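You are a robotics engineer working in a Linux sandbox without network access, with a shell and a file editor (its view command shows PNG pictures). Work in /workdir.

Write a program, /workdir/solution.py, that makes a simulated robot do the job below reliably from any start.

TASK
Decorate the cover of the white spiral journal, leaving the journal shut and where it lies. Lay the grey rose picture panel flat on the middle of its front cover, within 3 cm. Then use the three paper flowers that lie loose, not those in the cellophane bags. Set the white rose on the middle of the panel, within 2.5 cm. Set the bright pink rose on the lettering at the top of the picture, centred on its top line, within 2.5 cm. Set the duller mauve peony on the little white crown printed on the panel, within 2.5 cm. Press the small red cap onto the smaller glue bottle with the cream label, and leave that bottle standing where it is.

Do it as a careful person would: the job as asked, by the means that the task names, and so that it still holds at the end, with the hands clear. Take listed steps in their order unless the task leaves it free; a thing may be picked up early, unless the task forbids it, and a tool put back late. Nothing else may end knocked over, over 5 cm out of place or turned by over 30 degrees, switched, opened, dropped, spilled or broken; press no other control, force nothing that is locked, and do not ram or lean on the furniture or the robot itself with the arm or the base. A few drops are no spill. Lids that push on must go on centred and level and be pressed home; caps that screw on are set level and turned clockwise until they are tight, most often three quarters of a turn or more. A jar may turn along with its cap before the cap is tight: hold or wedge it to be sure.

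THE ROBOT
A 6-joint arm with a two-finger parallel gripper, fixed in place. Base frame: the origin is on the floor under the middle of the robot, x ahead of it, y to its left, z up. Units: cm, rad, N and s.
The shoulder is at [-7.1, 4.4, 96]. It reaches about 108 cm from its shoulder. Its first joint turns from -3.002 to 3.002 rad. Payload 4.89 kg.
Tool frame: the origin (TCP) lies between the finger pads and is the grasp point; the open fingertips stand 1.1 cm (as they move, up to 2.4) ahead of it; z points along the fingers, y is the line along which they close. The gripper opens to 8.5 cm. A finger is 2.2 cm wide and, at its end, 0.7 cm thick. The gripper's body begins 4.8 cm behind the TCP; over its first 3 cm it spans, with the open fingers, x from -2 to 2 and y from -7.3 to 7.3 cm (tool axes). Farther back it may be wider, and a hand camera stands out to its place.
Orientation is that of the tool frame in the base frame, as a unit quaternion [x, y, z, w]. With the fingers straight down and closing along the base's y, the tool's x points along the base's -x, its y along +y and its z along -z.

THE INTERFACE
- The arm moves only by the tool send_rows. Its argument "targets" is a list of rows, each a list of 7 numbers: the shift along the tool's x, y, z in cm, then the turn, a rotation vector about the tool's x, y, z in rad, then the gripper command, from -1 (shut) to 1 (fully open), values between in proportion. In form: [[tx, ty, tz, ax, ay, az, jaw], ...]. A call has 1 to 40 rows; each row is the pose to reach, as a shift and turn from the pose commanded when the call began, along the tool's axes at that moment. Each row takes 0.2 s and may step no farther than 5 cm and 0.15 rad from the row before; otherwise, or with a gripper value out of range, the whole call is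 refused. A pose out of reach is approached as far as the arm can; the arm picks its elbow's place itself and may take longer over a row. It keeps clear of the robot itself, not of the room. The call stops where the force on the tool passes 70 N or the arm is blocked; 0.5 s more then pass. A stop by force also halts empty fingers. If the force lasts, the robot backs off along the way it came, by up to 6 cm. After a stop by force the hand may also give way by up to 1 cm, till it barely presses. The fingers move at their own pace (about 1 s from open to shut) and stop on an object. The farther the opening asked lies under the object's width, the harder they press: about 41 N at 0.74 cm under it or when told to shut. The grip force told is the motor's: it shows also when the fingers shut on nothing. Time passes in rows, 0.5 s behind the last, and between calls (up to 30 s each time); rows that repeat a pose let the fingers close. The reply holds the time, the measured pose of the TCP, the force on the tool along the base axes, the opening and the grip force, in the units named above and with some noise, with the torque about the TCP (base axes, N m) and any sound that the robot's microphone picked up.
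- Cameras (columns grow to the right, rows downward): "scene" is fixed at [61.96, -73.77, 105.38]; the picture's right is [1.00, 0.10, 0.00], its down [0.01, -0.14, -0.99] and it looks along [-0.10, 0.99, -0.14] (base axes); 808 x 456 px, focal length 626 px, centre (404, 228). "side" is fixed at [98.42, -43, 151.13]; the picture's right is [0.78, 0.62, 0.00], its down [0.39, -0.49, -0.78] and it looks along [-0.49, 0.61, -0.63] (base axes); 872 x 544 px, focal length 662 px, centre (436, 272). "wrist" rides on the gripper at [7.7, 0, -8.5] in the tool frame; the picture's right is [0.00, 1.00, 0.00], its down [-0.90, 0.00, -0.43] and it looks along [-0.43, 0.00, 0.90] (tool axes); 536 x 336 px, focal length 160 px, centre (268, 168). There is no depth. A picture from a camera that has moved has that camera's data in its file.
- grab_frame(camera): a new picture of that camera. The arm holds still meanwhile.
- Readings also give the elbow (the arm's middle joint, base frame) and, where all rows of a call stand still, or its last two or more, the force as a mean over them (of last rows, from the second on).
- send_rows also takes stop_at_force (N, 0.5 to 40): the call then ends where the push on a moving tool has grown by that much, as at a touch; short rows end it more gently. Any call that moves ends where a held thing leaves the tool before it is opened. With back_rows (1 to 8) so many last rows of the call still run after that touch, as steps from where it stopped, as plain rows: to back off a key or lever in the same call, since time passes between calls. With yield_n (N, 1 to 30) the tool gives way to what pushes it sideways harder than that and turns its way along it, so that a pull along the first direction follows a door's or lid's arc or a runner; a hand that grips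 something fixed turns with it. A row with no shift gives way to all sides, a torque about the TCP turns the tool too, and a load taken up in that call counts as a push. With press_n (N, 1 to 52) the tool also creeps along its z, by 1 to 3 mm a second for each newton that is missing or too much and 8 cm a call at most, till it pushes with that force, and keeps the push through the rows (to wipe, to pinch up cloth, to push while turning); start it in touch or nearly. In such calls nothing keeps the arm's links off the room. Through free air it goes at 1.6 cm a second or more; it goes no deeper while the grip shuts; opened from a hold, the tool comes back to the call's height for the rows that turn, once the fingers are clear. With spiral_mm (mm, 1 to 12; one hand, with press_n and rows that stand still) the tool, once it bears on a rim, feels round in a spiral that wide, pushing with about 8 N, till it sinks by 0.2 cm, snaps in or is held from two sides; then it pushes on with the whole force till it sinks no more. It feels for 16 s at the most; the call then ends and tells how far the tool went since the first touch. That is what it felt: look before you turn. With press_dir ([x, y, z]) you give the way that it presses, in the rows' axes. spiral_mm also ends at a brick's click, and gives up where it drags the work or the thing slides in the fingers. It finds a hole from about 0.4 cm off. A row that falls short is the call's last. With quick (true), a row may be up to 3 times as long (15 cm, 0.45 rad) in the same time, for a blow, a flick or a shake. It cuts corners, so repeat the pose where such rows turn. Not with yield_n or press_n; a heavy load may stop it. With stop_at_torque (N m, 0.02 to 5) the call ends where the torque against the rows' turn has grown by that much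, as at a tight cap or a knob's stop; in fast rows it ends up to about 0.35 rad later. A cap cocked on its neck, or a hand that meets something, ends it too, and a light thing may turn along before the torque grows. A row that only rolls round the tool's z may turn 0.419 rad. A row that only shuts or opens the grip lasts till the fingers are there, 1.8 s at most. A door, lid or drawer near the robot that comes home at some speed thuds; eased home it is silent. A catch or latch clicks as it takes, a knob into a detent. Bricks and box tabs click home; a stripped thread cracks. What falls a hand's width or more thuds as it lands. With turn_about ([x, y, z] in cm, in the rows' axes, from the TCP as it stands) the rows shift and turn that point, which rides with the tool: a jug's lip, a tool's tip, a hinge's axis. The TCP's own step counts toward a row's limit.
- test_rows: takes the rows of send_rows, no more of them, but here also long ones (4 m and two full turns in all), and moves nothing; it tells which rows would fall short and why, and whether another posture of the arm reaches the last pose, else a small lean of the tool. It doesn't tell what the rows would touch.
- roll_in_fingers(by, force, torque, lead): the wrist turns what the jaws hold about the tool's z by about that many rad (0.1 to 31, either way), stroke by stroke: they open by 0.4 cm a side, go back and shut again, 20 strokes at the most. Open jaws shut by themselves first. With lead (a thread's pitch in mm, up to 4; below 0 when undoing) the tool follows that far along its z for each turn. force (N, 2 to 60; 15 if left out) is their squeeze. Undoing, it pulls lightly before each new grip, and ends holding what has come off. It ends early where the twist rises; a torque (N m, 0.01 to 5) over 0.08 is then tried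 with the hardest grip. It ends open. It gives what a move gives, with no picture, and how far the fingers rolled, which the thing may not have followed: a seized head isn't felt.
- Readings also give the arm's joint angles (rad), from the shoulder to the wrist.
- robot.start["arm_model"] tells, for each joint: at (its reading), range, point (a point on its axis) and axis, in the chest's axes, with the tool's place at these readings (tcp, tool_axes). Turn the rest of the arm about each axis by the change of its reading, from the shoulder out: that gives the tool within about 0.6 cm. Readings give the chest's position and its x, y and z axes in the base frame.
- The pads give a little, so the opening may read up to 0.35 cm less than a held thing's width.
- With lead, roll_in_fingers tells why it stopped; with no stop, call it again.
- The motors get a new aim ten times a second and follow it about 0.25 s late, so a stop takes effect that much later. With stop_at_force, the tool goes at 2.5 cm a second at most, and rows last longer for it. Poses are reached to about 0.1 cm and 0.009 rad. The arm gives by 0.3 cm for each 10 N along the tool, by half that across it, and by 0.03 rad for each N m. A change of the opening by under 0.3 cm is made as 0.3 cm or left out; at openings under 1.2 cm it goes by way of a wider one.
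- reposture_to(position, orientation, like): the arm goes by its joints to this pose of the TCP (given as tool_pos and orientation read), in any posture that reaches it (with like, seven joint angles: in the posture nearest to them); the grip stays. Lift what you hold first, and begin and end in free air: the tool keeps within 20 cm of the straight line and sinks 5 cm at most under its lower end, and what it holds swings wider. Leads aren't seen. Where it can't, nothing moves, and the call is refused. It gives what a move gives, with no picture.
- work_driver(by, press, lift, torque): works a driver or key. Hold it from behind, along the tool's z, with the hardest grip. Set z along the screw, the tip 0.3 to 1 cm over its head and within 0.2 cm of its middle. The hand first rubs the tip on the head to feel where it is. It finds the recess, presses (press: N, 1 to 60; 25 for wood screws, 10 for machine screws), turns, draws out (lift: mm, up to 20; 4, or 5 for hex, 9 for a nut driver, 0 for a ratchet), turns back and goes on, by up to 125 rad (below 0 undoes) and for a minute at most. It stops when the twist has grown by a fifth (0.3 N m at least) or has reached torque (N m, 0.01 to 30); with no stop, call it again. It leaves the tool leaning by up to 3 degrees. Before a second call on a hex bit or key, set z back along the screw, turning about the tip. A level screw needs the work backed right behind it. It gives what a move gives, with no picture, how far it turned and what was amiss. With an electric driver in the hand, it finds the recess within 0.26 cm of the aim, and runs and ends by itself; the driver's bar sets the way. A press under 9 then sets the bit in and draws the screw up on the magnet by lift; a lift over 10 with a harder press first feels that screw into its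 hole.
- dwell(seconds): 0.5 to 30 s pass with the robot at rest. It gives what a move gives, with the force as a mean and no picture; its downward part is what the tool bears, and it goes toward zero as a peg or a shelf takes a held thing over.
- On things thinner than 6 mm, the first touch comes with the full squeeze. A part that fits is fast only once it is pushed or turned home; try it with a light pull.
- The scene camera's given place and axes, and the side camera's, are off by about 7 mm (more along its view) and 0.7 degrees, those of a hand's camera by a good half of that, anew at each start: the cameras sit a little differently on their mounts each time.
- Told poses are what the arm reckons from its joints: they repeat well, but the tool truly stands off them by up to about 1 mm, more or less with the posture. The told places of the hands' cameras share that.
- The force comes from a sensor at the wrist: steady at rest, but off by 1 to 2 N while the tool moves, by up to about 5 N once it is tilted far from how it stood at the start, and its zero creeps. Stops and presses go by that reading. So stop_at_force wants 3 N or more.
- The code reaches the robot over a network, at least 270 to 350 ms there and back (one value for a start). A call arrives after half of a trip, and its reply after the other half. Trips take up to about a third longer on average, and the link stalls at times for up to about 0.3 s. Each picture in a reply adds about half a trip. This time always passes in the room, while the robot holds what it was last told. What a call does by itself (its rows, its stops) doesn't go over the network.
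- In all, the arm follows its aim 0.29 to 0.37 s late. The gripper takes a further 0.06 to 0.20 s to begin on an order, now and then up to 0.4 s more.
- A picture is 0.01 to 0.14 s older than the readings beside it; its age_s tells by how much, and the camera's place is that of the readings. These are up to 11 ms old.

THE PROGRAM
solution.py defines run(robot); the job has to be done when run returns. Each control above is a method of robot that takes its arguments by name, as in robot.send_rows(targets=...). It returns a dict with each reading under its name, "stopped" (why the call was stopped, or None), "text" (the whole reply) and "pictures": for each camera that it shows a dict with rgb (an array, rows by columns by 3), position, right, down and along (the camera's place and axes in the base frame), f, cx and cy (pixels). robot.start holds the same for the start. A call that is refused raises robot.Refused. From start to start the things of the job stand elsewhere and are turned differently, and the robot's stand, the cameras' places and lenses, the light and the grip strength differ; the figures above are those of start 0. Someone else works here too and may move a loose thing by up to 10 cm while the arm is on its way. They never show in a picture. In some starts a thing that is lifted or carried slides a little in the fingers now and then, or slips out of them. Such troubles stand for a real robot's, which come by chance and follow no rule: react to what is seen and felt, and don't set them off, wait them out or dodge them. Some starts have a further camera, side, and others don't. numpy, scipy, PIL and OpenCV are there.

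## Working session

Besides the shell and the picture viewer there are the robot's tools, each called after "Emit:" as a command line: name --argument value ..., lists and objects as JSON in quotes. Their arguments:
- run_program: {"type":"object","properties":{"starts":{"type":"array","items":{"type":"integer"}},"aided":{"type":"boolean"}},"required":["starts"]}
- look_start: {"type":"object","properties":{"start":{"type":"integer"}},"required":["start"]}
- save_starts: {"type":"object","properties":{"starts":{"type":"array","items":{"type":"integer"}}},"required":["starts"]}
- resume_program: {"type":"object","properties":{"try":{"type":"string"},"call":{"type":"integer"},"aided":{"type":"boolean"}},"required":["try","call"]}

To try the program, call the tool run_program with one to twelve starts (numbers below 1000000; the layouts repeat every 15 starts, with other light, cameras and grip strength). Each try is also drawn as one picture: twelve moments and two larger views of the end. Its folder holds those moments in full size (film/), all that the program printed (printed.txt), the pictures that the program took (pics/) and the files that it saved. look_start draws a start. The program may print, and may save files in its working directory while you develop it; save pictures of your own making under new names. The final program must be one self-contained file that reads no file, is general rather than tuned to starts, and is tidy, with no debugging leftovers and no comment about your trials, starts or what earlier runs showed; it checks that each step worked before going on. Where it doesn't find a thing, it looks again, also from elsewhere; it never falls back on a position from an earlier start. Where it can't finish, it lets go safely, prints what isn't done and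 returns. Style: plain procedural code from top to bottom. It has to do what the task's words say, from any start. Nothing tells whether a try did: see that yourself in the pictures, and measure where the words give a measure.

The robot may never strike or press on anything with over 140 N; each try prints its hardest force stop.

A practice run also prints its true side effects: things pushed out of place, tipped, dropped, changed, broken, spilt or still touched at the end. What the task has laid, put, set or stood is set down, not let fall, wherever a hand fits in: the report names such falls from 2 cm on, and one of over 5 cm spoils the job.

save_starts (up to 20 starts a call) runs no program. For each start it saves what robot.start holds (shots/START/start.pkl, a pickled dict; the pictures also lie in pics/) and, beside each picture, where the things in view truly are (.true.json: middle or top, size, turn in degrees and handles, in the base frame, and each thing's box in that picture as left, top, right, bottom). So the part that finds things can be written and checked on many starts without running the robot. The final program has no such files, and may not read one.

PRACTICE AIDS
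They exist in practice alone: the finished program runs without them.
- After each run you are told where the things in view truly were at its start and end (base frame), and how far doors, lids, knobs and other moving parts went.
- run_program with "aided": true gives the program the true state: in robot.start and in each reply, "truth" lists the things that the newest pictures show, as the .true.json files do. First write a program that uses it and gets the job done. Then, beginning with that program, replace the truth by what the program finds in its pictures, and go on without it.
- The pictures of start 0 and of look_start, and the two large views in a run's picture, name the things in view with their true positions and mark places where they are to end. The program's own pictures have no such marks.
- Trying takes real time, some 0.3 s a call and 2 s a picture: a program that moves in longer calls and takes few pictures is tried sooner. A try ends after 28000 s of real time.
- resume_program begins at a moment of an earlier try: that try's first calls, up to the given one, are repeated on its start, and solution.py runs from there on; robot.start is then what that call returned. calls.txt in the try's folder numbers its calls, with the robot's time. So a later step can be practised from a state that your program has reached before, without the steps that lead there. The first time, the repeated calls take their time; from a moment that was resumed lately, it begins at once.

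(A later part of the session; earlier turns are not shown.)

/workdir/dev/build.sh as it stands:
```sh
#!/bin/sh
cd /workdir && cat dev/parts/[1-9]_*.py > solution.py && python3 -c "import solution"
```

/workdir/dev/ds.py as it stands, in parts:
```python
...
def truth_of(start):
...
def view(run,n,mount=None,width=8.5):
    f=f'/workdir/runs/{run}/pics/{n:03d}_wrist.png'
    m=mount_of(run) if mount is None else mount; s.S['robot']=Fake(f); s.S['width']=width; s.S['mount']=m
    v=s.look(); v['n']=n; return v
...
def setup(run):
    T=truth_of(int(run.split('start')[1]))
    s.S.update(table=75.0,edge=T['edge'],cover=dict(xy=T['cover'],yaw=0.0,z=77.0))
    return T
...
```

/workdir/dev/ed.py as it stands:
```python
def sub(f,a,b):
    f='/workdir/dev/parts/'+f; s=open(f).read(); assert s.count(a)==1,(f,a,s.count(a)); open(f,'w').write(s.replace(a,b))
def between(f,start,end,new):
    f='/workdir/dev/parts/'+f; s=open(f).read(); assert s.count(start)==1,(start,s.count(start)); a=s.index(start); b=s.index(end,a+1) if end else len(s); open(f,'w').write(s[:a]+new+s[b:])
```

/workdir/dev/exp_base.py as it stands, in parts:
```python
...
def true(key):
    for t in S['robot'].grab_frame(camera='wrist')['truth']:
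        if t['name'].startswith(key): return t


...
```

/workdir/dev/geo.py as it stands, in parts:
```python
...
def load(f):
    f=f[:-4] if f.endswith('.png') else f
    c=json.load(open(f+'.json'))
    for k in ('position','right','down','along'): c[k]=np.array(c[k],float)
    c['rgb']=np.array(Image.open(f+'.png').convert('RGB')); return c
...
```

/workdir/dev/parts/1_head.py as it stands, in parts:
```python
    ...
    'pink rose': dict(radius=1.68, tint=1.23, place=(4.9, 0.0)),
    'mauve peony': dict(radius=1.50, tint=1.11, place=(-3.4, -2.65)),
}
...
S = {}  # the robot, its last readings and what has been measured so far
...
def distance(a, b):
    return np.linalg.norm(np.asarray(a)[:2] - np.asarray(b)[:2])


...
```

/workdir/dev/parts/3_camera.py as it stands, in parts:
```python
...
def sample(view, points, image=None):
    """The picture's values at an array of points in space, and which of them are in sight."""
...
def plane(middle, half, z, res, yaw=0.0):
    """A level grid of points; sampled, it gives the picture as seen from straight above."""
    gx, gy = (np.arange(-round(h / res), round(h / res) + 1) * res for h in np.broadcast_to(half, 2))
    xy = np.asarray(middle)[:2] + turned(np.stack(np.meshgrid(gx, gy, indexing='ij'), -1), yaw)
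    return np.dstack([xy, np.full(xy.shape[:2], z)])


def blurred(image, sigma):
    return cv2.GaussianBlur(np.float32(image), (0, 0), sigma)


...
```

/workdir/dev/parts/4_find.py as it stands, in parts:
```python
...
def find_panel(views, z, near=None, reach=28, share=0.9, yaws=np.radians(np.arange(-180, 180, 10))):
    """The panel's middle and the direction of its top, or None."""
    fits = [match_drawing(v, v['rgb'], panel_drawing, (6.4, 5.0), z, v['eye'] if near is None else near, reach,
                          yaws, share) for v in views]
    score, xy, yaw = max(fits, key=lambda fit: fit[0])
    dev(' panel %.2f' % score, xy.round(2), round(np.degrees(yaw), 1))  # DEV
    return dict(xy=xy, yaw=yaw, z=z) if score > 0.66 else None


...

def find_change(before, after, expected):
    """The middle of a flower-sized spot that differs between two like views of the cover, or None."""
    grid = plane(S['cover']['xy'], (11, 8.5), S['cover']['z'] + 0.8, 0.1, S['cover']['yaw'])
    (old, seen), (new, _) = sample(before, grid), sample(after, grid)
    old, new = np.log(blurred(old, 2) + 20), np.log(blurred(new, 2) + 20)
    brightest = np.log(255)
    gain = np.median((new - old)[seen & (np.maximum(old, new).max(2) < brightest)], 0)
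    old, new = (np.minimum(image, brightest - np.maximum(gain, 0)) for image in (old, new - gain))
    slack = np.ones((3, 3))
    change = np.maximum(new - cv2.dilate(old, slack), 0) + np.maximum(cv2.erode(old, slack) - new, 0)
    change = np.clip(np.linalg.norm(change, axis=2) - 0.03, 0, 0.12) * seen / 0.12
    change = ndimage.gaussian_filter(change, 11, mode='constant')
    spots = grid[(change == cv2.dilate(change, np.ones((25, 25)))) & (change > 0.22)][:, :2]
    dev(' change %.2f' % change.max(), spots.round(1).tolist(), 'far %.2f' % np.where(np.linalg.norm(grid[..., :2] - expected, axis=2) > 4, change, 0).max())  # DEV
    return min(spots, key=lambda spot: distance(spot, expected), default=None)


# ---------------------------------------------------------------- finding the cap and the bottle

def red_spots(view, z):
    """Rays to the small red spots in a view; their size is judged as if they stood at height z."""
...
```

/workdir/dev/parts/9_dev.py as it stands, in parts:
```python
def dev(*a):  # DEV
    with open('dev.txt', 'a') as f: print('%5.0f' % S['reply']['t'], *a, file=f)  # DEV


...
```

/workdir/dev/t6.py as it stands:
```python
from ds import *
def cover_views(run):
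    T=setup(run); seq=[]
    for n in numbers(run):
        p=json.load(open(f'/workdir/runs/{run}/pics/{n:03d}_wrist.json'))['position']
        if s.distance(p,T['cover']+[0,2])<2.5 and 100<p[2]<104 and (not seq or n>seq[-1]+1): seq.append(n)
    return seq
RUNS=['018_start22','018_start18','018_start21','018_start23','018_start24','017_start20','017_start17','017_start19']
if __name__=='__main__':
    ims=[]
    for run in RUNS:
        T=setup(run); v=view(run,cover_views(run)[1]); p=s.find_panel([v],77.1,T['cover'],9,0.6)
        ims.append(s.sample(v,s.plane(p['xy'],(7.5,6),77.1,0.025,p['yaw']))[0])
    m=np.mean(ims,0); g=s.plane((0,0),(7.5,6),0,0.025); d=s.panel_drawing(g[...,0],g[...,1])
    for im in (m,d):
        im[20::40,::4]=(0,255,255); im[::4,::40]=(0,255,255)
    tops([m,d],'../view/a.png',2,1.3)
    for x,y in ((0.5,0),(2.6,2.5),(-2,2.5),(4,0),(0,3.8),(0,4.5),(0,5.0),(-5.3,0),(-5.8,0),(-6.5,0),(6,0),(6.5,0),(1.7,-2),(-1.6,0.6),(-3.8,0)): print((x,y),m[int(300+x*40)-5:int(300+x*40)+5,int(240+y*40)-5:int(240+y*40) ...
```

```bash
cd /workdir && sh dev/build.sh && cd dev && cat map.py && python3 map.py 018_start19; python3 - <<'E'
import json,glob
for f in sorted(glob.glob('/workdir/shots/4/pics/*side.true.json'))[:1]:
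    for t in json.load(open(f))['things']: print(t['name'][:60], t.get('centre') or t.get('top'), t.get('size'), t.get('yaw'))
E
```

```text
from ds import *
def mosaic(run,V=None):
    T=setup(run); V=V or survey(run); g=s.plane((65,25),(45,50),75.1,0.1)
    num=0;den=1e-9
    for v in V:
        im,seen=s.sample(v,g); w=seen*((v['eye'][2]-75)/np.linalg.norm(g-v['eye'],axis=2)**2)**8*1e12
        num=num+im*w[...,None]; den=den+w
    im=np.ascontiguousarray(np.uint8(255*(np.clip(num/den[...,None],0,255)/255)**0.8)[::-1,::-1])
    for x in range(20,111,10): cv2.line(im,(0,(110-x)*10),(12,(110-x)*10),(0,255,255)); cv2.putText(im,str(x),(14,(110-x)*10+4),0,0.45,(0,255,255))
    for y in range(-20,76,10): cv2.line(im,((75-y)*10,0),((75-y)*10,12),(0,255,255)); cv2.putText(im,str(y),((75-y)*10-8,26),0,0.45,(0,255,255))
    return im
if __name__=='__main__': Image.fromarray(mosaic(sys.argv[1])).save('../view/a.png')
rose picture panel [44.6, 53.1, 75.1] [10.6, 14.0, 0.1] -90.0
front of the white journal [96.0, 21.2, 77.0] [12.8, 18.8] -90.0
full-blown white paper rose [82.9, 37.5, 76.0] [3.5, 3.4, 1.6] -90.0
full-blown pink paper rose [83.7, 40.8, 76.0] [3.4, 3.2, 1.6] -90.0
back of the picture panel, along its top edge [50.0, 53.1, 75.0] [11.0, 5.4] 90.0
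paper peony [72.9, 37.6, 76.0] [6.5, 2.7, 1.7] -90.0
lower right corner of the picture panel [41.0, 50.3, 75.1] [2.8, 2.8] -90.0
paper glue bottle [52.8, 13.9, 80.6] [3.4, 3.4, 11.3] 124.0
red nozzle cap [49.0, -5.0, 76.4] [1.2, 1.4, 2.8] -90.0
card sheet [70.9, 21.1, 75.2] None None
ivory paper rosebud [70.6, -2.6, 75.7] [2.0, 1.9, 1.0] -12.0
small pale pink paper rose [72.8, -2.2, 75.9] [2.7, 2.6, 1.4] -120.0
small pale pink paper rose [74.6, -1.2, 76.4] [2.5, 2.7, 1.3] 119.0
small pale pink paper rose [71.6, -5.1, 75.9] [2.7, 2.7, 1.4] 89.0
small ivory paper rose [76.3, -0.4, 75.8] [2.3, 2.2, 1.2] 30.0
pale pink paper rosebud [73.9, -4.2, 75.8] [2.0, 1.9, 1.1] 155.0
```

View /workdir/view/a.png

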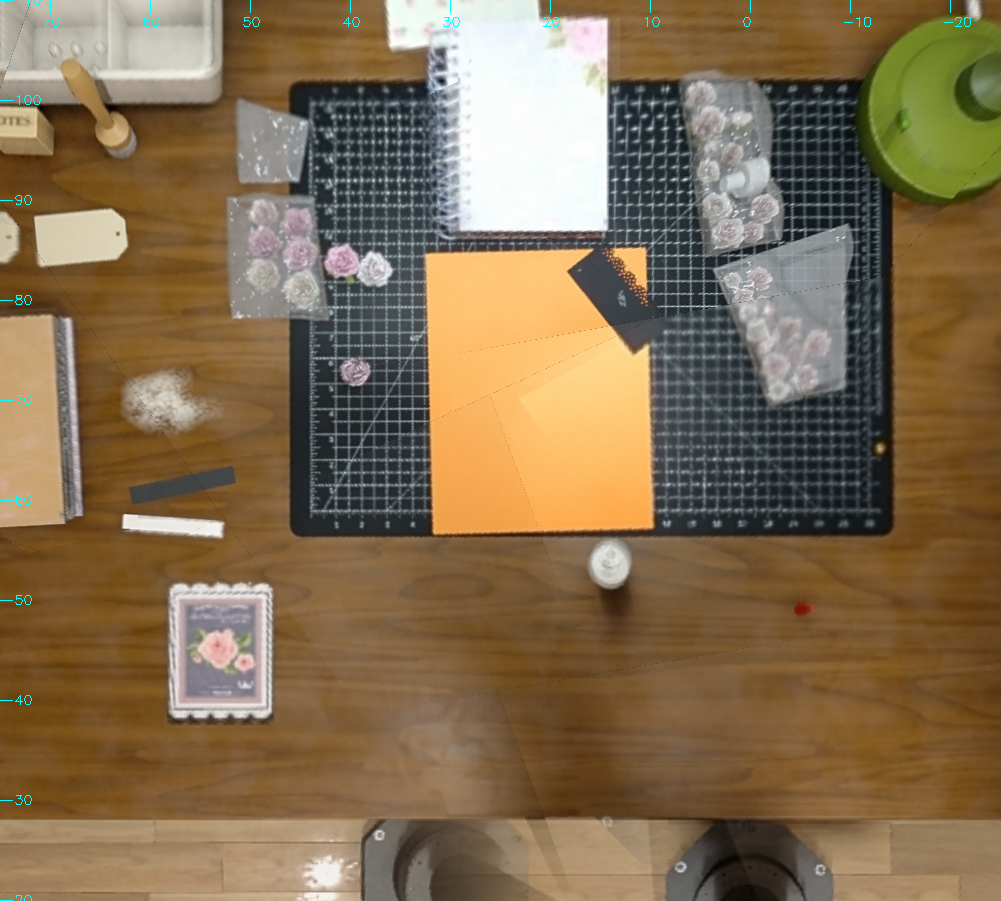

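```bash
cd /workdir; ls runs/018_start19 | head; cat runs/018_start19/printed.txt | tail -5; cd dev; python3 - <<'E'
from ed import *
between('4_find.py','def find_change(','# ---------------------------------------------------------------- finding the cap','''def find_change(before, after, expected):
    """The middle of a flower-sized spot that differs between two like views of the cover, or None."""
    def shade_and_hue(image):
        red, green, blue = np.moveaxis(blurred(np.minimum(image, brightest - np.maximum(gain, 0)), 2.5), 2, 0)
        return np.dstack([(red + green + blue) / 0.6, (red - green) / 0.07, (blue - green) / 0.09])

    grid = plane(S['cover']['xy'], (9.7, 7.2), S['cover']['z'] + 0.8, 0.1, S['cover']['yaw'])
    (old, seen), (new, _) = sample(before, grid), sample(after, grid)
    old, new, brightest = np.log(np.float32(old) + 20), np.log(np.float32(new) + 20), np.log(272)
    gain = np.median((new - old)[seen & (np.maximum(old, new).max(2) < brightest - 0.08)], 0)
    old, new, slack = shade_and_hue(old), shade_and_hue(new - gain), np.ones((3, 3))
    change = np.maximum(new - cv2.dilate(old, slack), 0) + np.maximum(cv2.erode(old, slack) - new, 0)
    change = np.clip(np.linalg.norm(change, axis=2) - 0.15, 0, 0.6) / 0.6 * seen
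    change = ndimage.gaussian_filter(change, 11, mode='constant')
    spots = grid[(change == cv2.dilate(change, np.ones((25, 25)))) & (change > 0.25)][:, :2]
    dev(' change %.2f' % change.max(), spots.round(1).tolist(), 'far %.2f' % np.where(np.linalg.norm(grid[..., :2] - expected, axis=2) > 4, change, 0).max())  # DEV
    return min(spots, key=lambda spot: distance(spot, expected), default=None)


''')
sub('4_find.py',"if score > 0.66 else None","if score > 0.62 else None")
sub('1_head.py',"place=(-3.4, -2.65)","place=(-3.35, -2.4)")
E
sh build.sh; cat > t8.py <<'E'
from t6 import *
for run in RUNS:
    T=setup(run); cv=cover_views(run)[1:]; V=[view(run,n) for n in cv]; out=[]
    s.dev=lambda *a: out.append(' '.join(map(str,a)))
    for a,b in zip(V,V[1:]): s.find_change(a,b,T['cover'])
    print(run[4:],[o.split('far')[0] for o in out if 'change' in o])
E
python3 t8.py; grep -h -E "grasp|hold (white|pink|mauve)|LOST" ../runs/018_start2[1-4]/dev.txt | cut -c1-200 | head -80
```

```text
calls.txt
dev.txt
film
film.png
pics
printed.txt
solution.py
Trouble: the panel would not come to the table's edge
Trouble: the panel would not come to the table's edge
Trouble: the panel would not come to the table's edge
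Trouble: the panel would not come to the table's edge
Not done: panel, white rose, pink rose, mauve peony
start22 [' change 0.49 [[96.7, 21.2]] ', ' change 0.03 [] ', ' change 0.01 [] ', ' change 0.71 [[101.3, 21.6]] ', ' change 0.47 [[93.0, 18.8]] ']
start18 [' change 0.63 [[96.2, 26.6]] ', ' change 0.00 [] ', ' change 0.74 [[100.9, 26.6]] ', ' change 0.45 [[92.8, 24.2]] ']
start21 [' change 0.61 [[96.7, 21.4]] ', ' change 0.73 [[100.9, 21.8]] ', ' change 0.04 [] ', ' change 0.43 [[93.2, 19.0]] ']
start23 [' change 0.09 [] ', ' change 0.65 [[96.0, 16.7]] ', ' change 0.72 [[100.9, 16.7]] ', ' change 0.47 [[92.6, 14.0]] ']
start24 [' change 0.08 [] ', ' change 0.44 [[91.9, 26.8]] ', ' change 0.53 [[91.8, 26.8], [96.3, 21.0]] ', ' change 0.65 [[101.4, 21.8]] ', ' change 0.49 [[93.6, 19.0]] ']
start20 [' change 0.70 [[91.2, 21.8]] ', ' change 0.02 [] ', ' change 0.73 [[95.8, 21.8]] ', ' change 0.46 [[87.7, 18.8]] ']
start17 [' change 0.56 [[87.8, 19.0]] ']
start19 [' change 0.48 [[93.1, 19.4]] ']
  171  grasp white rose [82.74 37.54 77.71] 50 [0.1, -0.5, 0.4] TRUE [82.9, 37.5, 76.0] yaw -90.0 tilt 0 foot 75.2
  192    hold white rose [82.75 37.54 77.76] 2.76 1.4 TRUE [82.9, 37.5, 76.0] yaw -90.0 tilt 0 foot 75.2
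  199    hold white rose [82.75 37.55 82.28] 2.76 1.7 TRUE [82.9, 37.5, 80.5] yaw -90.0 tilt 0 foot 79.7
  206    hold white rose [96.4  21.42 82.47] 2.76 1.6 TRUE [96.7, 21.4, 80.7] yaw -126.0 tilt 6 foot 79.7
  212    hold white rose [96.46 21.37 80.22] 2.76 1.9 TRUE [96.8, 21.3, 78.5] yaw -127.0 tilt 6 foot 77.4
  241  grasp pink rose [83.64 40.76 77.78] 85 [0.1, -0.6, 0.4] TRUE [83.7, 40.8, 76.0] yaw -90.0 tilt 0 foot 75.2
  262    hold pink rose [83.63 40.74 77.81] 2.71 2.0 TRUE [83.6, 40.8, 76.0] yaw -93.0 tilt 1 foot 75.2
  268    hold pink rose [83.63 40.76 82.23] 2.71 2.1 TRUE [83.6, 40.8, 80.4] yaw -93.0 tilt 1 foot 79.6
  276    hold pink rose [100.52  21.24  82.88] 2.71 1.6 TRUE [101.2, 21.4, 81.1] yaw -171.0 tilt 17 foot 79.8
  282    hold pink rose [100.52  21.23  80.47] 2.71 1.6 TRUE [101.1, 21.4, 78.7] yaw -176.0 tilt 15 foot 77.5
  310  grasp mauve peony [64.38 38.85 77.8 ] 13 [-0.2, -0.5, 0.5] TRUE [64.4, 36.9, 76.0] yaw -90.0 tilt 0 foot 75.2
  325    hold mauve peony [64.37 38.86 77.82] 2.52 1.1 TRUE [64.4, 37.0, 76.0] yaw -88.0 tilt 0 foot 75.2
  332    hold mauve peony [64.38 38.86 82.29] 2.52 0.6 TRUE [64.4, 37.0, 80.5] yaw -88.0 tilt 0 foot 79.7
  340    hold mauve peony [92.88 18.91 82.48] 2.52 0.7 TRUE [92.9, 17.1, 80.7] yaw -89.0 tilt 0 foot 79.9
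  346    LOST mauve peony [92.97 19.   80.05] 2.52 0.7 TRUE [93.0, 17.2, 78.3] yaw -89.0 tilt 0 foot 77.4
  388  grasp mauve peony [64.28 38.78 77.82] 13 [-0.3, -0.7, 0.3] TRUE [64.4, 37.0, 76.1] yaw -88.0 tilt 0 foot 75.2
  410    hold mauve peony [64.28 38.78 77.86] 2.33 1.8 TRUE [64.4, 37.0, 76.0] yaw -88.0 tilt 0 foot 75.2
  416    hold mauve peony [64.23 38.76 82.28] 2.33 1.7 TRUE [64.3, 36.9, 80.5] yaw -88.0 tilt 0 foot 79.6
  424    hold mauve peony [92.98 18.81 82.42] 2.33 1.7 TRUE [93.1, 17.0, 80.6] yaw -88.0 tilt 0 foot 79.7
  431    hold mauve peony [92.98 18.79 80.11] 2.33 1.5 TRUE [93.1, 17.0, 78.3] yaw -88.0 tilt 0 foot 77.4
  184  grasp white rose [82.87 37.49 77.75] 53 [-0.2, -0.1, 0.2] TRUE [82.9, 37.5, 76.0] yaw -90.0 tilt 0 foot 75.2
  207    hold white rose [82.87 37.49 77.75] 2.68 2.0 TRUE [83.0, 37.4, 76.0] yaw -90.0 tilt 1 foot 75.2
  214    hold white rose [82.87 37.5  82.3 ] 2.68 1.8 TRUE [83.1, 37.4, 80.6] yaw -90.0 tilt 1 foot 79.8
  222    hold white rose [96.51 21.38 82.52] 2.68 1.7 TRUE [96.8, 21.3, 80.8] yaw -129.0 tilt 7 foot 79.8
  229    hold white rose [96.48 21.35 80.19] 2.68 1.4 TRUE [96.8, 21.2, 78.5] yaw -129.0 tilt 6 foot 77.5
  430  grasp pink rose [83.72 40.66 77.7 ] 88 [0.1, 0.2, -0.1] TRUE [83.7, 40.8, 76.0] yaw -90.0 tilt 0 foot 75.2
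  453    hold pink rose [83.72 40.67 77.76] 2.68 1.8 TRUE [83.7, 40.8, 76.0] yaw -90.0 tilt 0 foot 75.2
  460    hold pink rose [83.72 40.73 82.25] 2.68 1.9 TRUE [83.8, 40.8, 80.5] yaw -91.0 tilt 0 foot 79.7
  468    hold pink rose [100.52  21.29  82.86] 2.68 1.9 TRUE [101.2, 21.4, 81.2] yaw -171.0 tilt 18 foot 79.9
  475    hold pink rose [100.62  21.4   80.41] 2.68 2.1 TRUE [101.3, 21.5, 78.8] yaw -171.0 tilt 18 foot 77.5
  507  grasp mauve peony [92.22 39.17 78.12] 66 [-0.5, -0.1, 0.8] TRUE [92.4, 37.4, 76.0] yaw -90.0 tilt 0 foot 75.2
  530    hold mauve peony [92.22 39.17 78.12] 2.24 2.1 TRUE [92.6, 37.3, 76.1] yaw -89.0 tilt 0 foot 75.2
  537    hold mauve peony [92.23 39.17 82.26] 2.24 1.6 TRUE [92.6, 37.3, 80.2] yaw -89.0 tilt 0 foot 79.3
  545    hold mauve peony [93.37 18.86 83.04] 2.24 1.9 TRUE [92.6, 17.0, 81.1] yaw -114.0 tilt 11 foot 79.8
  552    hold mauve peony [93.23 18.88 80.68] 2.24 1.7 TRUE [92.4, 17.1, 78.7] yaw -114.0 tilt 11 foot 77.4
  188  grasp white rose [82.74 32.59 77.84] 50 [0.1, -0.3, 0.1] TRUE [82.9, 32.5, 76.0] yaw -90.0 tilt 0 foot 75.2
  210    hold white rose [82.75 32.59 77.88] 2.65 2.2 TRUE [82.9, 32.5, 76.0] yaw -90.0 tilt 1 foot 75.2
  216    hold white rose [82.73 32.57 82.23] 2.65 2.6 TRUE [82.9, 32.5, 80.4] yaw -90.0 tilt 1 foot 79.5
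  223    LOST white rose [89.39 24.52 82.48] 2.52 0.0 TRUE [84.7, 30.3, 76.0] yaw -82.0 tilt 0 foot 75.2
  261  grasp white rose [84.6  30.37 77.83] 15 [-0.3, -0.5, -0.1] TRUE [84.7, 30.3, 76.0] yaw -82.0 tilt 0 foot 75.2
  277    hold white rose [84.59 30.37 77.82] 2.96 2.3 TRUE [84.7, 30.3, 76.0] yaw -82.0 tilt 2 foot 75.1
  283    hold white rose [84.59 30.35 82.31] 2.96 2.4 TRUE [84.7, 30.3, 80.5] yaw -82.0 tilt 2 foot 79.6
  290    hold white rose [96.07 16.53 82.41] 2.96 2.5 TRUE [96.2, 16.5, 80.6] yaw -87.0 tilt 2 foot 79.7
  297    hold white rose [96.06 16.52 80.22] 2.92 1.9 TRUE [96.2, 16.6, 78.0] yaw -87.0 tilt 7 foot 77.0
  302    hold white rose [96.06 16.52 80.23] 2.92 1.4 TRUE [96.2, 16.6, 78.0] yaw -87.0 tilt 7 foot 77.0
  331  grasp pink rose [83.67 35.72 77.73] 85 [-0.1, -0.2, -0.1] TRUE [83.7, 35.8, 76.0] yaw -90.0 tilt 0 foot 75.2
  347    hold pink rose [83.68 35.72 77.77] 2.88 1.2 TRUE [83.7, 35.8, 76.0] yaw -91.0 tilt 0 foot 75.2
  354    hold pink rose [83.73 35.74 82.3 ] 2.92 1.0 TRUE [83.7, 35.8, 80.5] yaw -91.0 tilt 0 foot 79.7
  362    hold pink rose [100.01  16.48  82.81] 2.88 1.8 TRUE [100.5, 16.5, 81.1] yaw -166.0 tilt 13 foot 79.9
  368    hold pink rose [100.14  16.53  80.35] 2.88 1.5 TRUE [100.6, 16.6, 78.6] yaw -166.0 tilt 13 foot 77.4
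  398  grasp mauve peony [67.   36.91 77.81] -47 [-0.1, -0.3, 0.0] TRUE [66.9, 35.1, 76.0] yaw -90.0 tilt 0 foot 75.2
  420    hold mauve peony [66.99 36.91 77.84] 2.29 2.9 TRUE [66.9, 35.1, 76.1] yaw -90.0 tilt 0 foot 75.2
  427    hold mauve peony [66.93 36.97 82.23] 2.29 2.3 TRUE [66.8, 35.2, 80.5] yaw -90.0 tilt 0 foot 79.6
  436    hold mauve peony [92.57 13.97 82.52] 2.29 2.2 TRUE [93.3, 12.3, 80.7] yaw -63.0 tilt 1 foot 79.8
  443    hold mauve peony [92.54 13.84 80.12] 2.29 2.1 TRUE [93.3, 12.2, 78.3] yaw -63.0 tilt 0 foot 77.5
  187  grasp white rose [83.93 35.13 77.79] -9 [-0.5, 0.9, 0.4] TRUE [84.0, 35.3, 76.0] yaw 47.0 tilt 0 foot 75.2
  218    hold white rose [83.94 35.12 77.77] 2.4 3.4 TRUE [84.0, 35.3, 76.0] yaw 44.0 tilt 1 foot 75.2
  225    LOST white rose [83.88 35.12 82.28] 2.27 0.0 TRUE [83.5, 33.9, 76.0] yaw -60.0 tilt 0 foot 75.2
  264  grasp white rose [83.34 33.85 77.72] -3 [0.6, 0.3, -0.1] TRUE [83.5, 33.9, 76.0] yaw -60.0 tilt 0 foot 75.2
  281    hold white rose [83.34 33.86 77.77] 2.8 1.5 TRUE [83.5, 33.8, 76.0] yaw -60.0 tilt 1 foot 75.2
  289    hold white rose [83.33 33.85 82.25] 2.8 1.8 TRUE [83.5, 33.8, 80.5] yaw -60.0 tilt 1 foot 79.7
  296    LOST white rose [95.61 22.1  82.62] 3.04 0.1 TRUE [91.4, 26.5, 78.0] yaw -73.0 tilt 0 foot 77.1
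  329  grasp white rose [91.86 27.04 79.76] 17 [-0.3, 0.2, 0.3] TRUE [91.4, 26.5, 78.0] yaw -73.0 tilt 0 foot 77.1
  359    hold white rose [91.85 27.06 79.74] 2.24 5.5 TRUE [91.4, 26.8, 77.9] yaw -73.0 tilt 8 foot 76.8
  366    hold white rose [91.84 27.06 82.29] 2.24 5.2 TRUE [91.4, 26.8, 80.5] yaw -73.0 tilt 8 foot 79.4
  373    hold white rose [96.57 21.34 82.65] 2.24 5.9 TRUE [96.3, 21.2, 80.8] yaw -78.0 tilt 9 foot 79.7
  380    hold white rose [96.7  21.34 80.29] 2.24 5.5 TRUE [96.4, 21.2, 78.4] yaw -78.0 tilt 9 foot 77.3
  413  grasp pink rose [83.58 40.59 77.82] 88 [0.6, 0.3, 0.8] TRUE [83.7, 40.8, 76.0] yaw -90.0 tilt 0 foot 75.2
  430    hold pink rose [83.59 40.58 77.85] 2.72 1.3 TRUE [83.7, 40.8, 76.0] yaw -93.0 tilt 1 foot 75.2
  438    hold pink rose [83.58 40.59 82.28] 2.72 1.1 TRUE [83.7, 40.8, 80.4] yaw -93.0 tilt 1 foot 79.6
  446    hold pink rose [100.57  21.19  82.9 ] 2.72 1.8 TRUE [101.4, 21.3, 81.2] yaw -168.0 tilt 19 foot 79.9
  454    hold pink rose [100.56  21.1   80.45] 2.72 1.6 TRUE [101.4, 21.2, 78.8] yaw -168.0 tilt 19 foot 77.5
  485  grasp mauve peony [64.96 42.37 77.84] -18 [0.0, -0.1, 0.8] TRUE [65.0, 40.5, 76.0] yaw -90.0 tilt 0 foot 75.2
  510    hold mauve peony [64.95 42.37 77.85] 2.21 2.2 TRUE [65.0, 40.5, 76.1] yaw -90.0 tilt 0 foot 75.2
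  517    hold mauve peony [64.97 42.37 82.26] 2.21 2.1 TRUE [65.0, 40.5, 80.5] yaw -90.0 tilt 0 foot 79.6
  527    hold mauve peony [93.03 18.77 82.53] 2.21 2.3 TRUE [93.1, 16.8, 80.7] yaw -87.0 tilt 0 foot 79.9
  534    hold mauve peony [93.05 18.78 80.06] 2.21 1.8 TRUE [93.2, 16.8, 78.3] yaw -87.0 tilt 0 foot 77.4
```

```bash
cd /workdir/dev; python3 - <<'E'
from ds import *
for k in range(15):
    T=truth_of(k); print(k, ' '.join('%s %s'%(n[:6],np.round(v,1).tolist() if v is not None else None) for n,v in T.items()))
E
ls ../shots; sed -n 1,200p ../runs/027_start24/solution.py | head -0; tail -60 ../runs/025_start17/solution.py; cat ../runs/025_start17/dev.txt | cut -c1-200 | tail -40
```

```text
0 panel [37.4, 58.8] white  [77.9, 42.5] pink r [78.7, 45.8] mauve  [58.5, 43.2] cap None bottle [34.7, 12.8] cover [91.0, 27.0] edge 23.0
1 panel [48.9, 52.2] white  [82.9, 37.5] pink r [83.7, 40.8] mauve  [70.7, 40.2] cap None bottle [41.4, 13.4] cover [96.0, 22.0] edge 28.0
2 panel [28.0, 51.2] white  [77.9, 37.5] pink r [78.7, 40.8] mauve  [54.1, 42.4] cap None bottle [30.9, -14.9] cover [91.0, 22.0] edge 23.0
3 panel [44.3, 57.8] white  [82.9, 42.5] pink r [83.7, 45.8] mauve  [68.7, 45.8] cap [49.0, 0.0] bottle [33.7, 17.9] cover [96.0, 27.0] edge 28.0
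4 panel [44.6, 53.1] white  [82.9, 37.5] pink r [83.7, 40.8] mauve  [72.9, 39.4] cap [49.0, -5.0] bottle [52.8, 13.9] cover [96.0, 22.0] edge 28.0
5 panel [37.9, 53.4] white  [77.9, 37.5] pink r [78.7, 40.8] mauve  [62.3, 41.8] cap [44.0, -5.0] bottle [47.9, 2.6] cover [91.0, 22.0] edge 23.0
6 panel [41.0, 52.8] white  [82.9, 37.5] pink r [83.7, 40.8] mauve  [64.4, 38.8] cap [49.0, -5.0] bottle [36.1, 0.0] cover [96.0, 22.0] edge 28.0
7 panel [40.1, 54.9] white  [82.9, 37.5] pink r [83.7, 40.8] mauve  [92.4, 39.2] cap None bottle [31.0, 13.0] cover [96.0, 22.0] edge 28.0
8 panel [38.4, 49.5] white  [82.9, 32.5] pink r [83.7, 35.8] mauve  [66.9, 37.0] cap None bottle [41.9, 9.1] cover [96.0, 17.0] edge 28.0
9 panel [39.7, 52.6] white  [84.0, 35.3] pink r [83.7, 40.8] mauve  [65.0, 42.4] cap None bottle [43.7, -5.8] cover [96.0, 22.0] edge 28.0
10 panel [46.0, 54.0] white  [82.9, 37.5] pink r [83.7, 40.8] mauve  [60.4, 42.6] cap None bottle [37.5, -8.1] cover [96.0, 22.0] edge 28.0
11 panel [37.3, 57.2] white  [77.9, 42.5] pink r [78.7, 45.8] mauve  [61.3, 44.2] cap [44.0, 0.0] bottle [40.3, 7.2] cover [91.0, 27.0] edge 23.0
12 panel [41.7, 53.0] white  [77.9, 37.5] pink r [78.7, 40.8] mauve  [69.9, 40.2] cap [44.0, -5.0] bottle [36.9, 24.2] cover [91.0, 22.0] edge 23.0
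13 panel [37.3, 51.5] white  [79.8, 35.4] pink r [78.7, 40.8] mauve  [59.9, 38.8] cap [44.0, -5.0] bottle [44.9, 9.2] cover [91.0, 22.0] edge 23.0
14 panel [38.9, 59.9] white  [82.9, 42.5] pink r [83.7, 45.8] mauve  [67.1, 46.6] cap None bottle [40.9, 17.5] cover [96.0, 27.0] edge 28.0
0
1
10
11
12
13
14
2
3
4
5
6
7
8
9
             last_seen={}, taken=set(), placed=[])
    note(robot.start)
    done = {}
    if attempt(study_table):
        done['panel'] = attempt(lay_panel)
        for name in FLOWERS:
            done[name] = done['panel'] and attempt(place_flower, name)
        done['cap'] = attempt(cap_bottle)
        attempt(withdraw)
    missing = [name for name in ('panel', *FLOWERS, 'cap') if not done.get(name)]
    print('Not done: ' + ', '.join(missing) if missing else 'All done.')


def dev(*a):  # DEV
    with open('dev.txt', 'a') as f: print('%5.0f' % S['reply']['t'], *a, file=f)  # DEV


def truth(name):  # DEV
    if 'truth' not in S['robot'].start: return ''  # DEV
    key = {'panel': 'rose picture', 'white rose': 'full-blown white', 'pink rose': 'full-blown pink', 'mauve peony': 'paper peony', 'cap': 'red nozzle', 'bottle': 'paper glue'}[name]  # DEV
    for t in S['robot'].grab_frame(camera='wrist')['truth']:  # DEV
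        if t['name'].startswith(key): return 'TRUE %s yaw %s tilt %s foot %s' % (t['centre'], t['yaw'], t['tilt'], t['foot_top_z'][0])  # DEV


def init(robot):
    S.clear()
    S.update(robot=robot, width=FULL_OPEN, level=False, held=None, mount=np.zeros(6), height_felt=False,
             last_seen={}, taken=set(), placed=[])
    note(robot.start)


def true(key):
    for t in S['robot'].grab_frame(camera='wrist')['truth']:
        if t['name'].startswith(key): return t


def true_panel():
    t = true('rose picture')
    return dict(xy=np.array(t['centre'][:2]), yaw=wrapped(np.radians(t['yaw'] + 90)), z=t['centre'][2])

def run(robot):
    init(robot); S['table']=75.0
    fly(np.array([45,50,100.]),0); grip(0)
    change_posture(True)
    R0=level_hand(PINCH_HEADING); arm=np.array([3.8,0,0])+2.4*R0[:,2]
    def pose(xy,z,h):
        tilt=about('z',np.radians(h)-PINCH_HEADING)@about('y',np.radians(25))
        return at_height(xy,z)-tilt@arm, tilt@R0
    first=True
    for edge,cy in ((23,17),(23,22),(28,17),(28,27)):
        move(*pose((edge+5.5,52),82,35))
        for gx,gy,h in ((22,7,0),(22,7,10),(22,7,20),(27,7,0),(27,7,-10),(22,12,0),(22,12,10),(27,12,0)):
            way=[(edge+5.5,52,35),(edge+gx,cy+gy,h),(edge+48,cy+gy,h),(edge+68,cy,35)]
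            rows=[]
            for a,b in zip(way,way[1:]):
                for k in range(1,7):
                    x,y,hh=np.array(a)+(np.array(b)-a)*k/6
                    sh,sp=remaining(*pose((x,y),82,hh)); rows.append([*map(float,sh),*map(float,sp),-1])
            r=robot.test_rows(targets=rows)
            print(edge,cy,gx,gy,h,r['text'][:330 if first else 110].replace('\n',' ')); first=Falsecat: ../runs/025_start17/dev.txt: No such file or directory
```

```bash
cd /workdir; head -5 runs/018_start19/calls.txt; grep -n -i -E "stop|force" runs/018_start19/calls.txt | head -40; tail -45 runs/027_start24/solution.py; cat runs/027_start24/printed.txt | head -50
```

```text
1 1.0 s send_rows
2 4.5 s send_rows
3 4.8 s grab_frame
4 7.7 s send_rows
5 8.0 s grab_frame

def truth(name):  # DEV
    if 'truth' not in S['robot'].start: return ''  # DEV
    key = {'panel': 'rose picture', 'white rose': 'full-blown white', 'pink rose': 'full-blown pink', 'mauve peony': 'paper peony', 'cap': 'red nozzle', 'bottle': 'paper glue'}[name]  # DEV
    for t in S['robot'].grab_frame(camera='wrist')['truth']:  # DEV
        if t['name'].startswith(key): return 'TRUE %s yaw %s tilt %s foot %s' % (t['centre'], t['yaw'], t['tilt'], t['foot_top_z'][0])  # DEV


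def init(robot):
    S.clear()
    S.update(robot=robot, width=FULL_OPEN, level=False, held=None, mount=np.zeros(6), height_felt=False,
             last_seen={}, taken=set(), placed=[])
    note(robot.start)


def true(key):
    for t in S['robot'].grab_frame(camera='wrist')['truth']:
        if t['name'].startswith(key): return t


def true_panel():
    t = true('rose picture')
    return dict(xy=np.array(t['centre'][:2]), yaw=wrapped(np.radians(t['yaw'] + 90)), z=t['centre'][2])

def run(robot):
    init(robot); S['table']=75.0; S['width']=4.9
    rng=np.random.default_rng(1); home=np.array([80,25.]); n=0
    for k in range(14):
        grip(4.9); t=true('full-blown white'); xy=np.array(t['centre'][:2])-[0.05,0]
        R=hand(outward(xy)-0.5); z=t['foot_top_z'][0]+0.2+finger_drop(R,2.7)
        move(at_height(xy,z+4),R); move(at_height(xy,z),R,step=2,within=0.15)
        width=3.25; log=[]
        for _ in range(10):
            grip(width); force=squeeze(); log.append(round(float(force),1))
            if 0.8<force<2.5: break
            if force>=2.5: grip(width+0.7); width+=0.15
            else: width-=0.32
        goal=np.array([66,24.]) if xy[0]>73 else np.array([80,28.])
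        r=stroke(S['p']+4.5*UP,step=2)
        if not r['stopped']: r=stroke(at_height(goal,S['p'][2]),step=3)
        f=squeeze(); t2=true('full-blown white')
        print(k,log,'%.1f'%f,(r['stopped'] or '')[:18],S['p'].round(1),t2 and (t2['centre'],t2['tilt']))
        if f>0.5: move(at_height(S['p'],75.3+0.5+finger_drop(R,2.7)),step=1)
        grip(4.9); move(at_height(S['p'],84))
    print(t2)
0 [0.0, 1.0] 0.8  [66.1 23.9 82.3] ([66.1, 24.1, 80.6], 0)
1 [0.1, 0.7, 1.7] 1.3  [80.  28.  82.2] ([80.2, 28.1, 80.5], 1)
2 [0.0, 0.7, 2.5] 2.4  [66.  24.  82.1] ([66.1, 24.1, 80.5], 0)
3 [0.1, 0.1, 1.0] 1.3  [80.  28.  82.2] ([80.0, 28.2, 80.6], 1)
4 [0.1, 0.4, 2.3] 2.5  [66.1 24.  82.3] ([66.1, 24.2, 80.5], 3)
5 [0.1, 0.4, 2.1] 1.4  [80.  28.1 82.1] ([80.0, 28.2, 80.5], 1)
6 [0.0, 0.6, 2.6, 0.7, 4.3, 0.9] 1.1  [66.1 24.  82.3] ([66.2, 24.1, 80.5], 1)
7 [0.1, 0.1, 1.4] 1.3  [80.  28.  82.2] ([80.0, 28.1, 80.6], 1)
8 [0.0, 0.1, 0.8] 1.0  [66.1 24.  82.3] ([66.1, 24.1, 80.5], 1)
9 [0.1, 0.0, 1.2] 0.0  [80.  28.  82.2] ([75.1, 26.6, 76.0], 1)
10 [0.0, 0.4, 0.4, 4.0, 1.3] 1.7  [66.  24.  82.3] ([66.1, 24.1, 80.5], 0)
11 [0.1, 0.0, 0.7, 7.2, 1.9] 0.0 stopped in row 5:  [80.  28.  82.3] ([77.1, 26.9, 76.3], 24)
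12 [10.2, 0.0, 0.4, 0.6, 5.1, 3.4, 0.4, 1.9] 1.0  [66.  24.1 80.7] ([66.1, 24.3, 79.3], 29)
13 [0.1, 0.1, 0.8, 2.2] 2.0  [80.  28.  82.2] ([80.0, 28.1, 80.5], 2)
{'name': 'full-blown white paper rose', 'centre': [80.0, 28.1, 80.5], 'size': [3.5, 3.4, 1.6], 'yaw': 39.0, 'tilt': 2, 'foot_top_z': [79.6, 81.4]}
```

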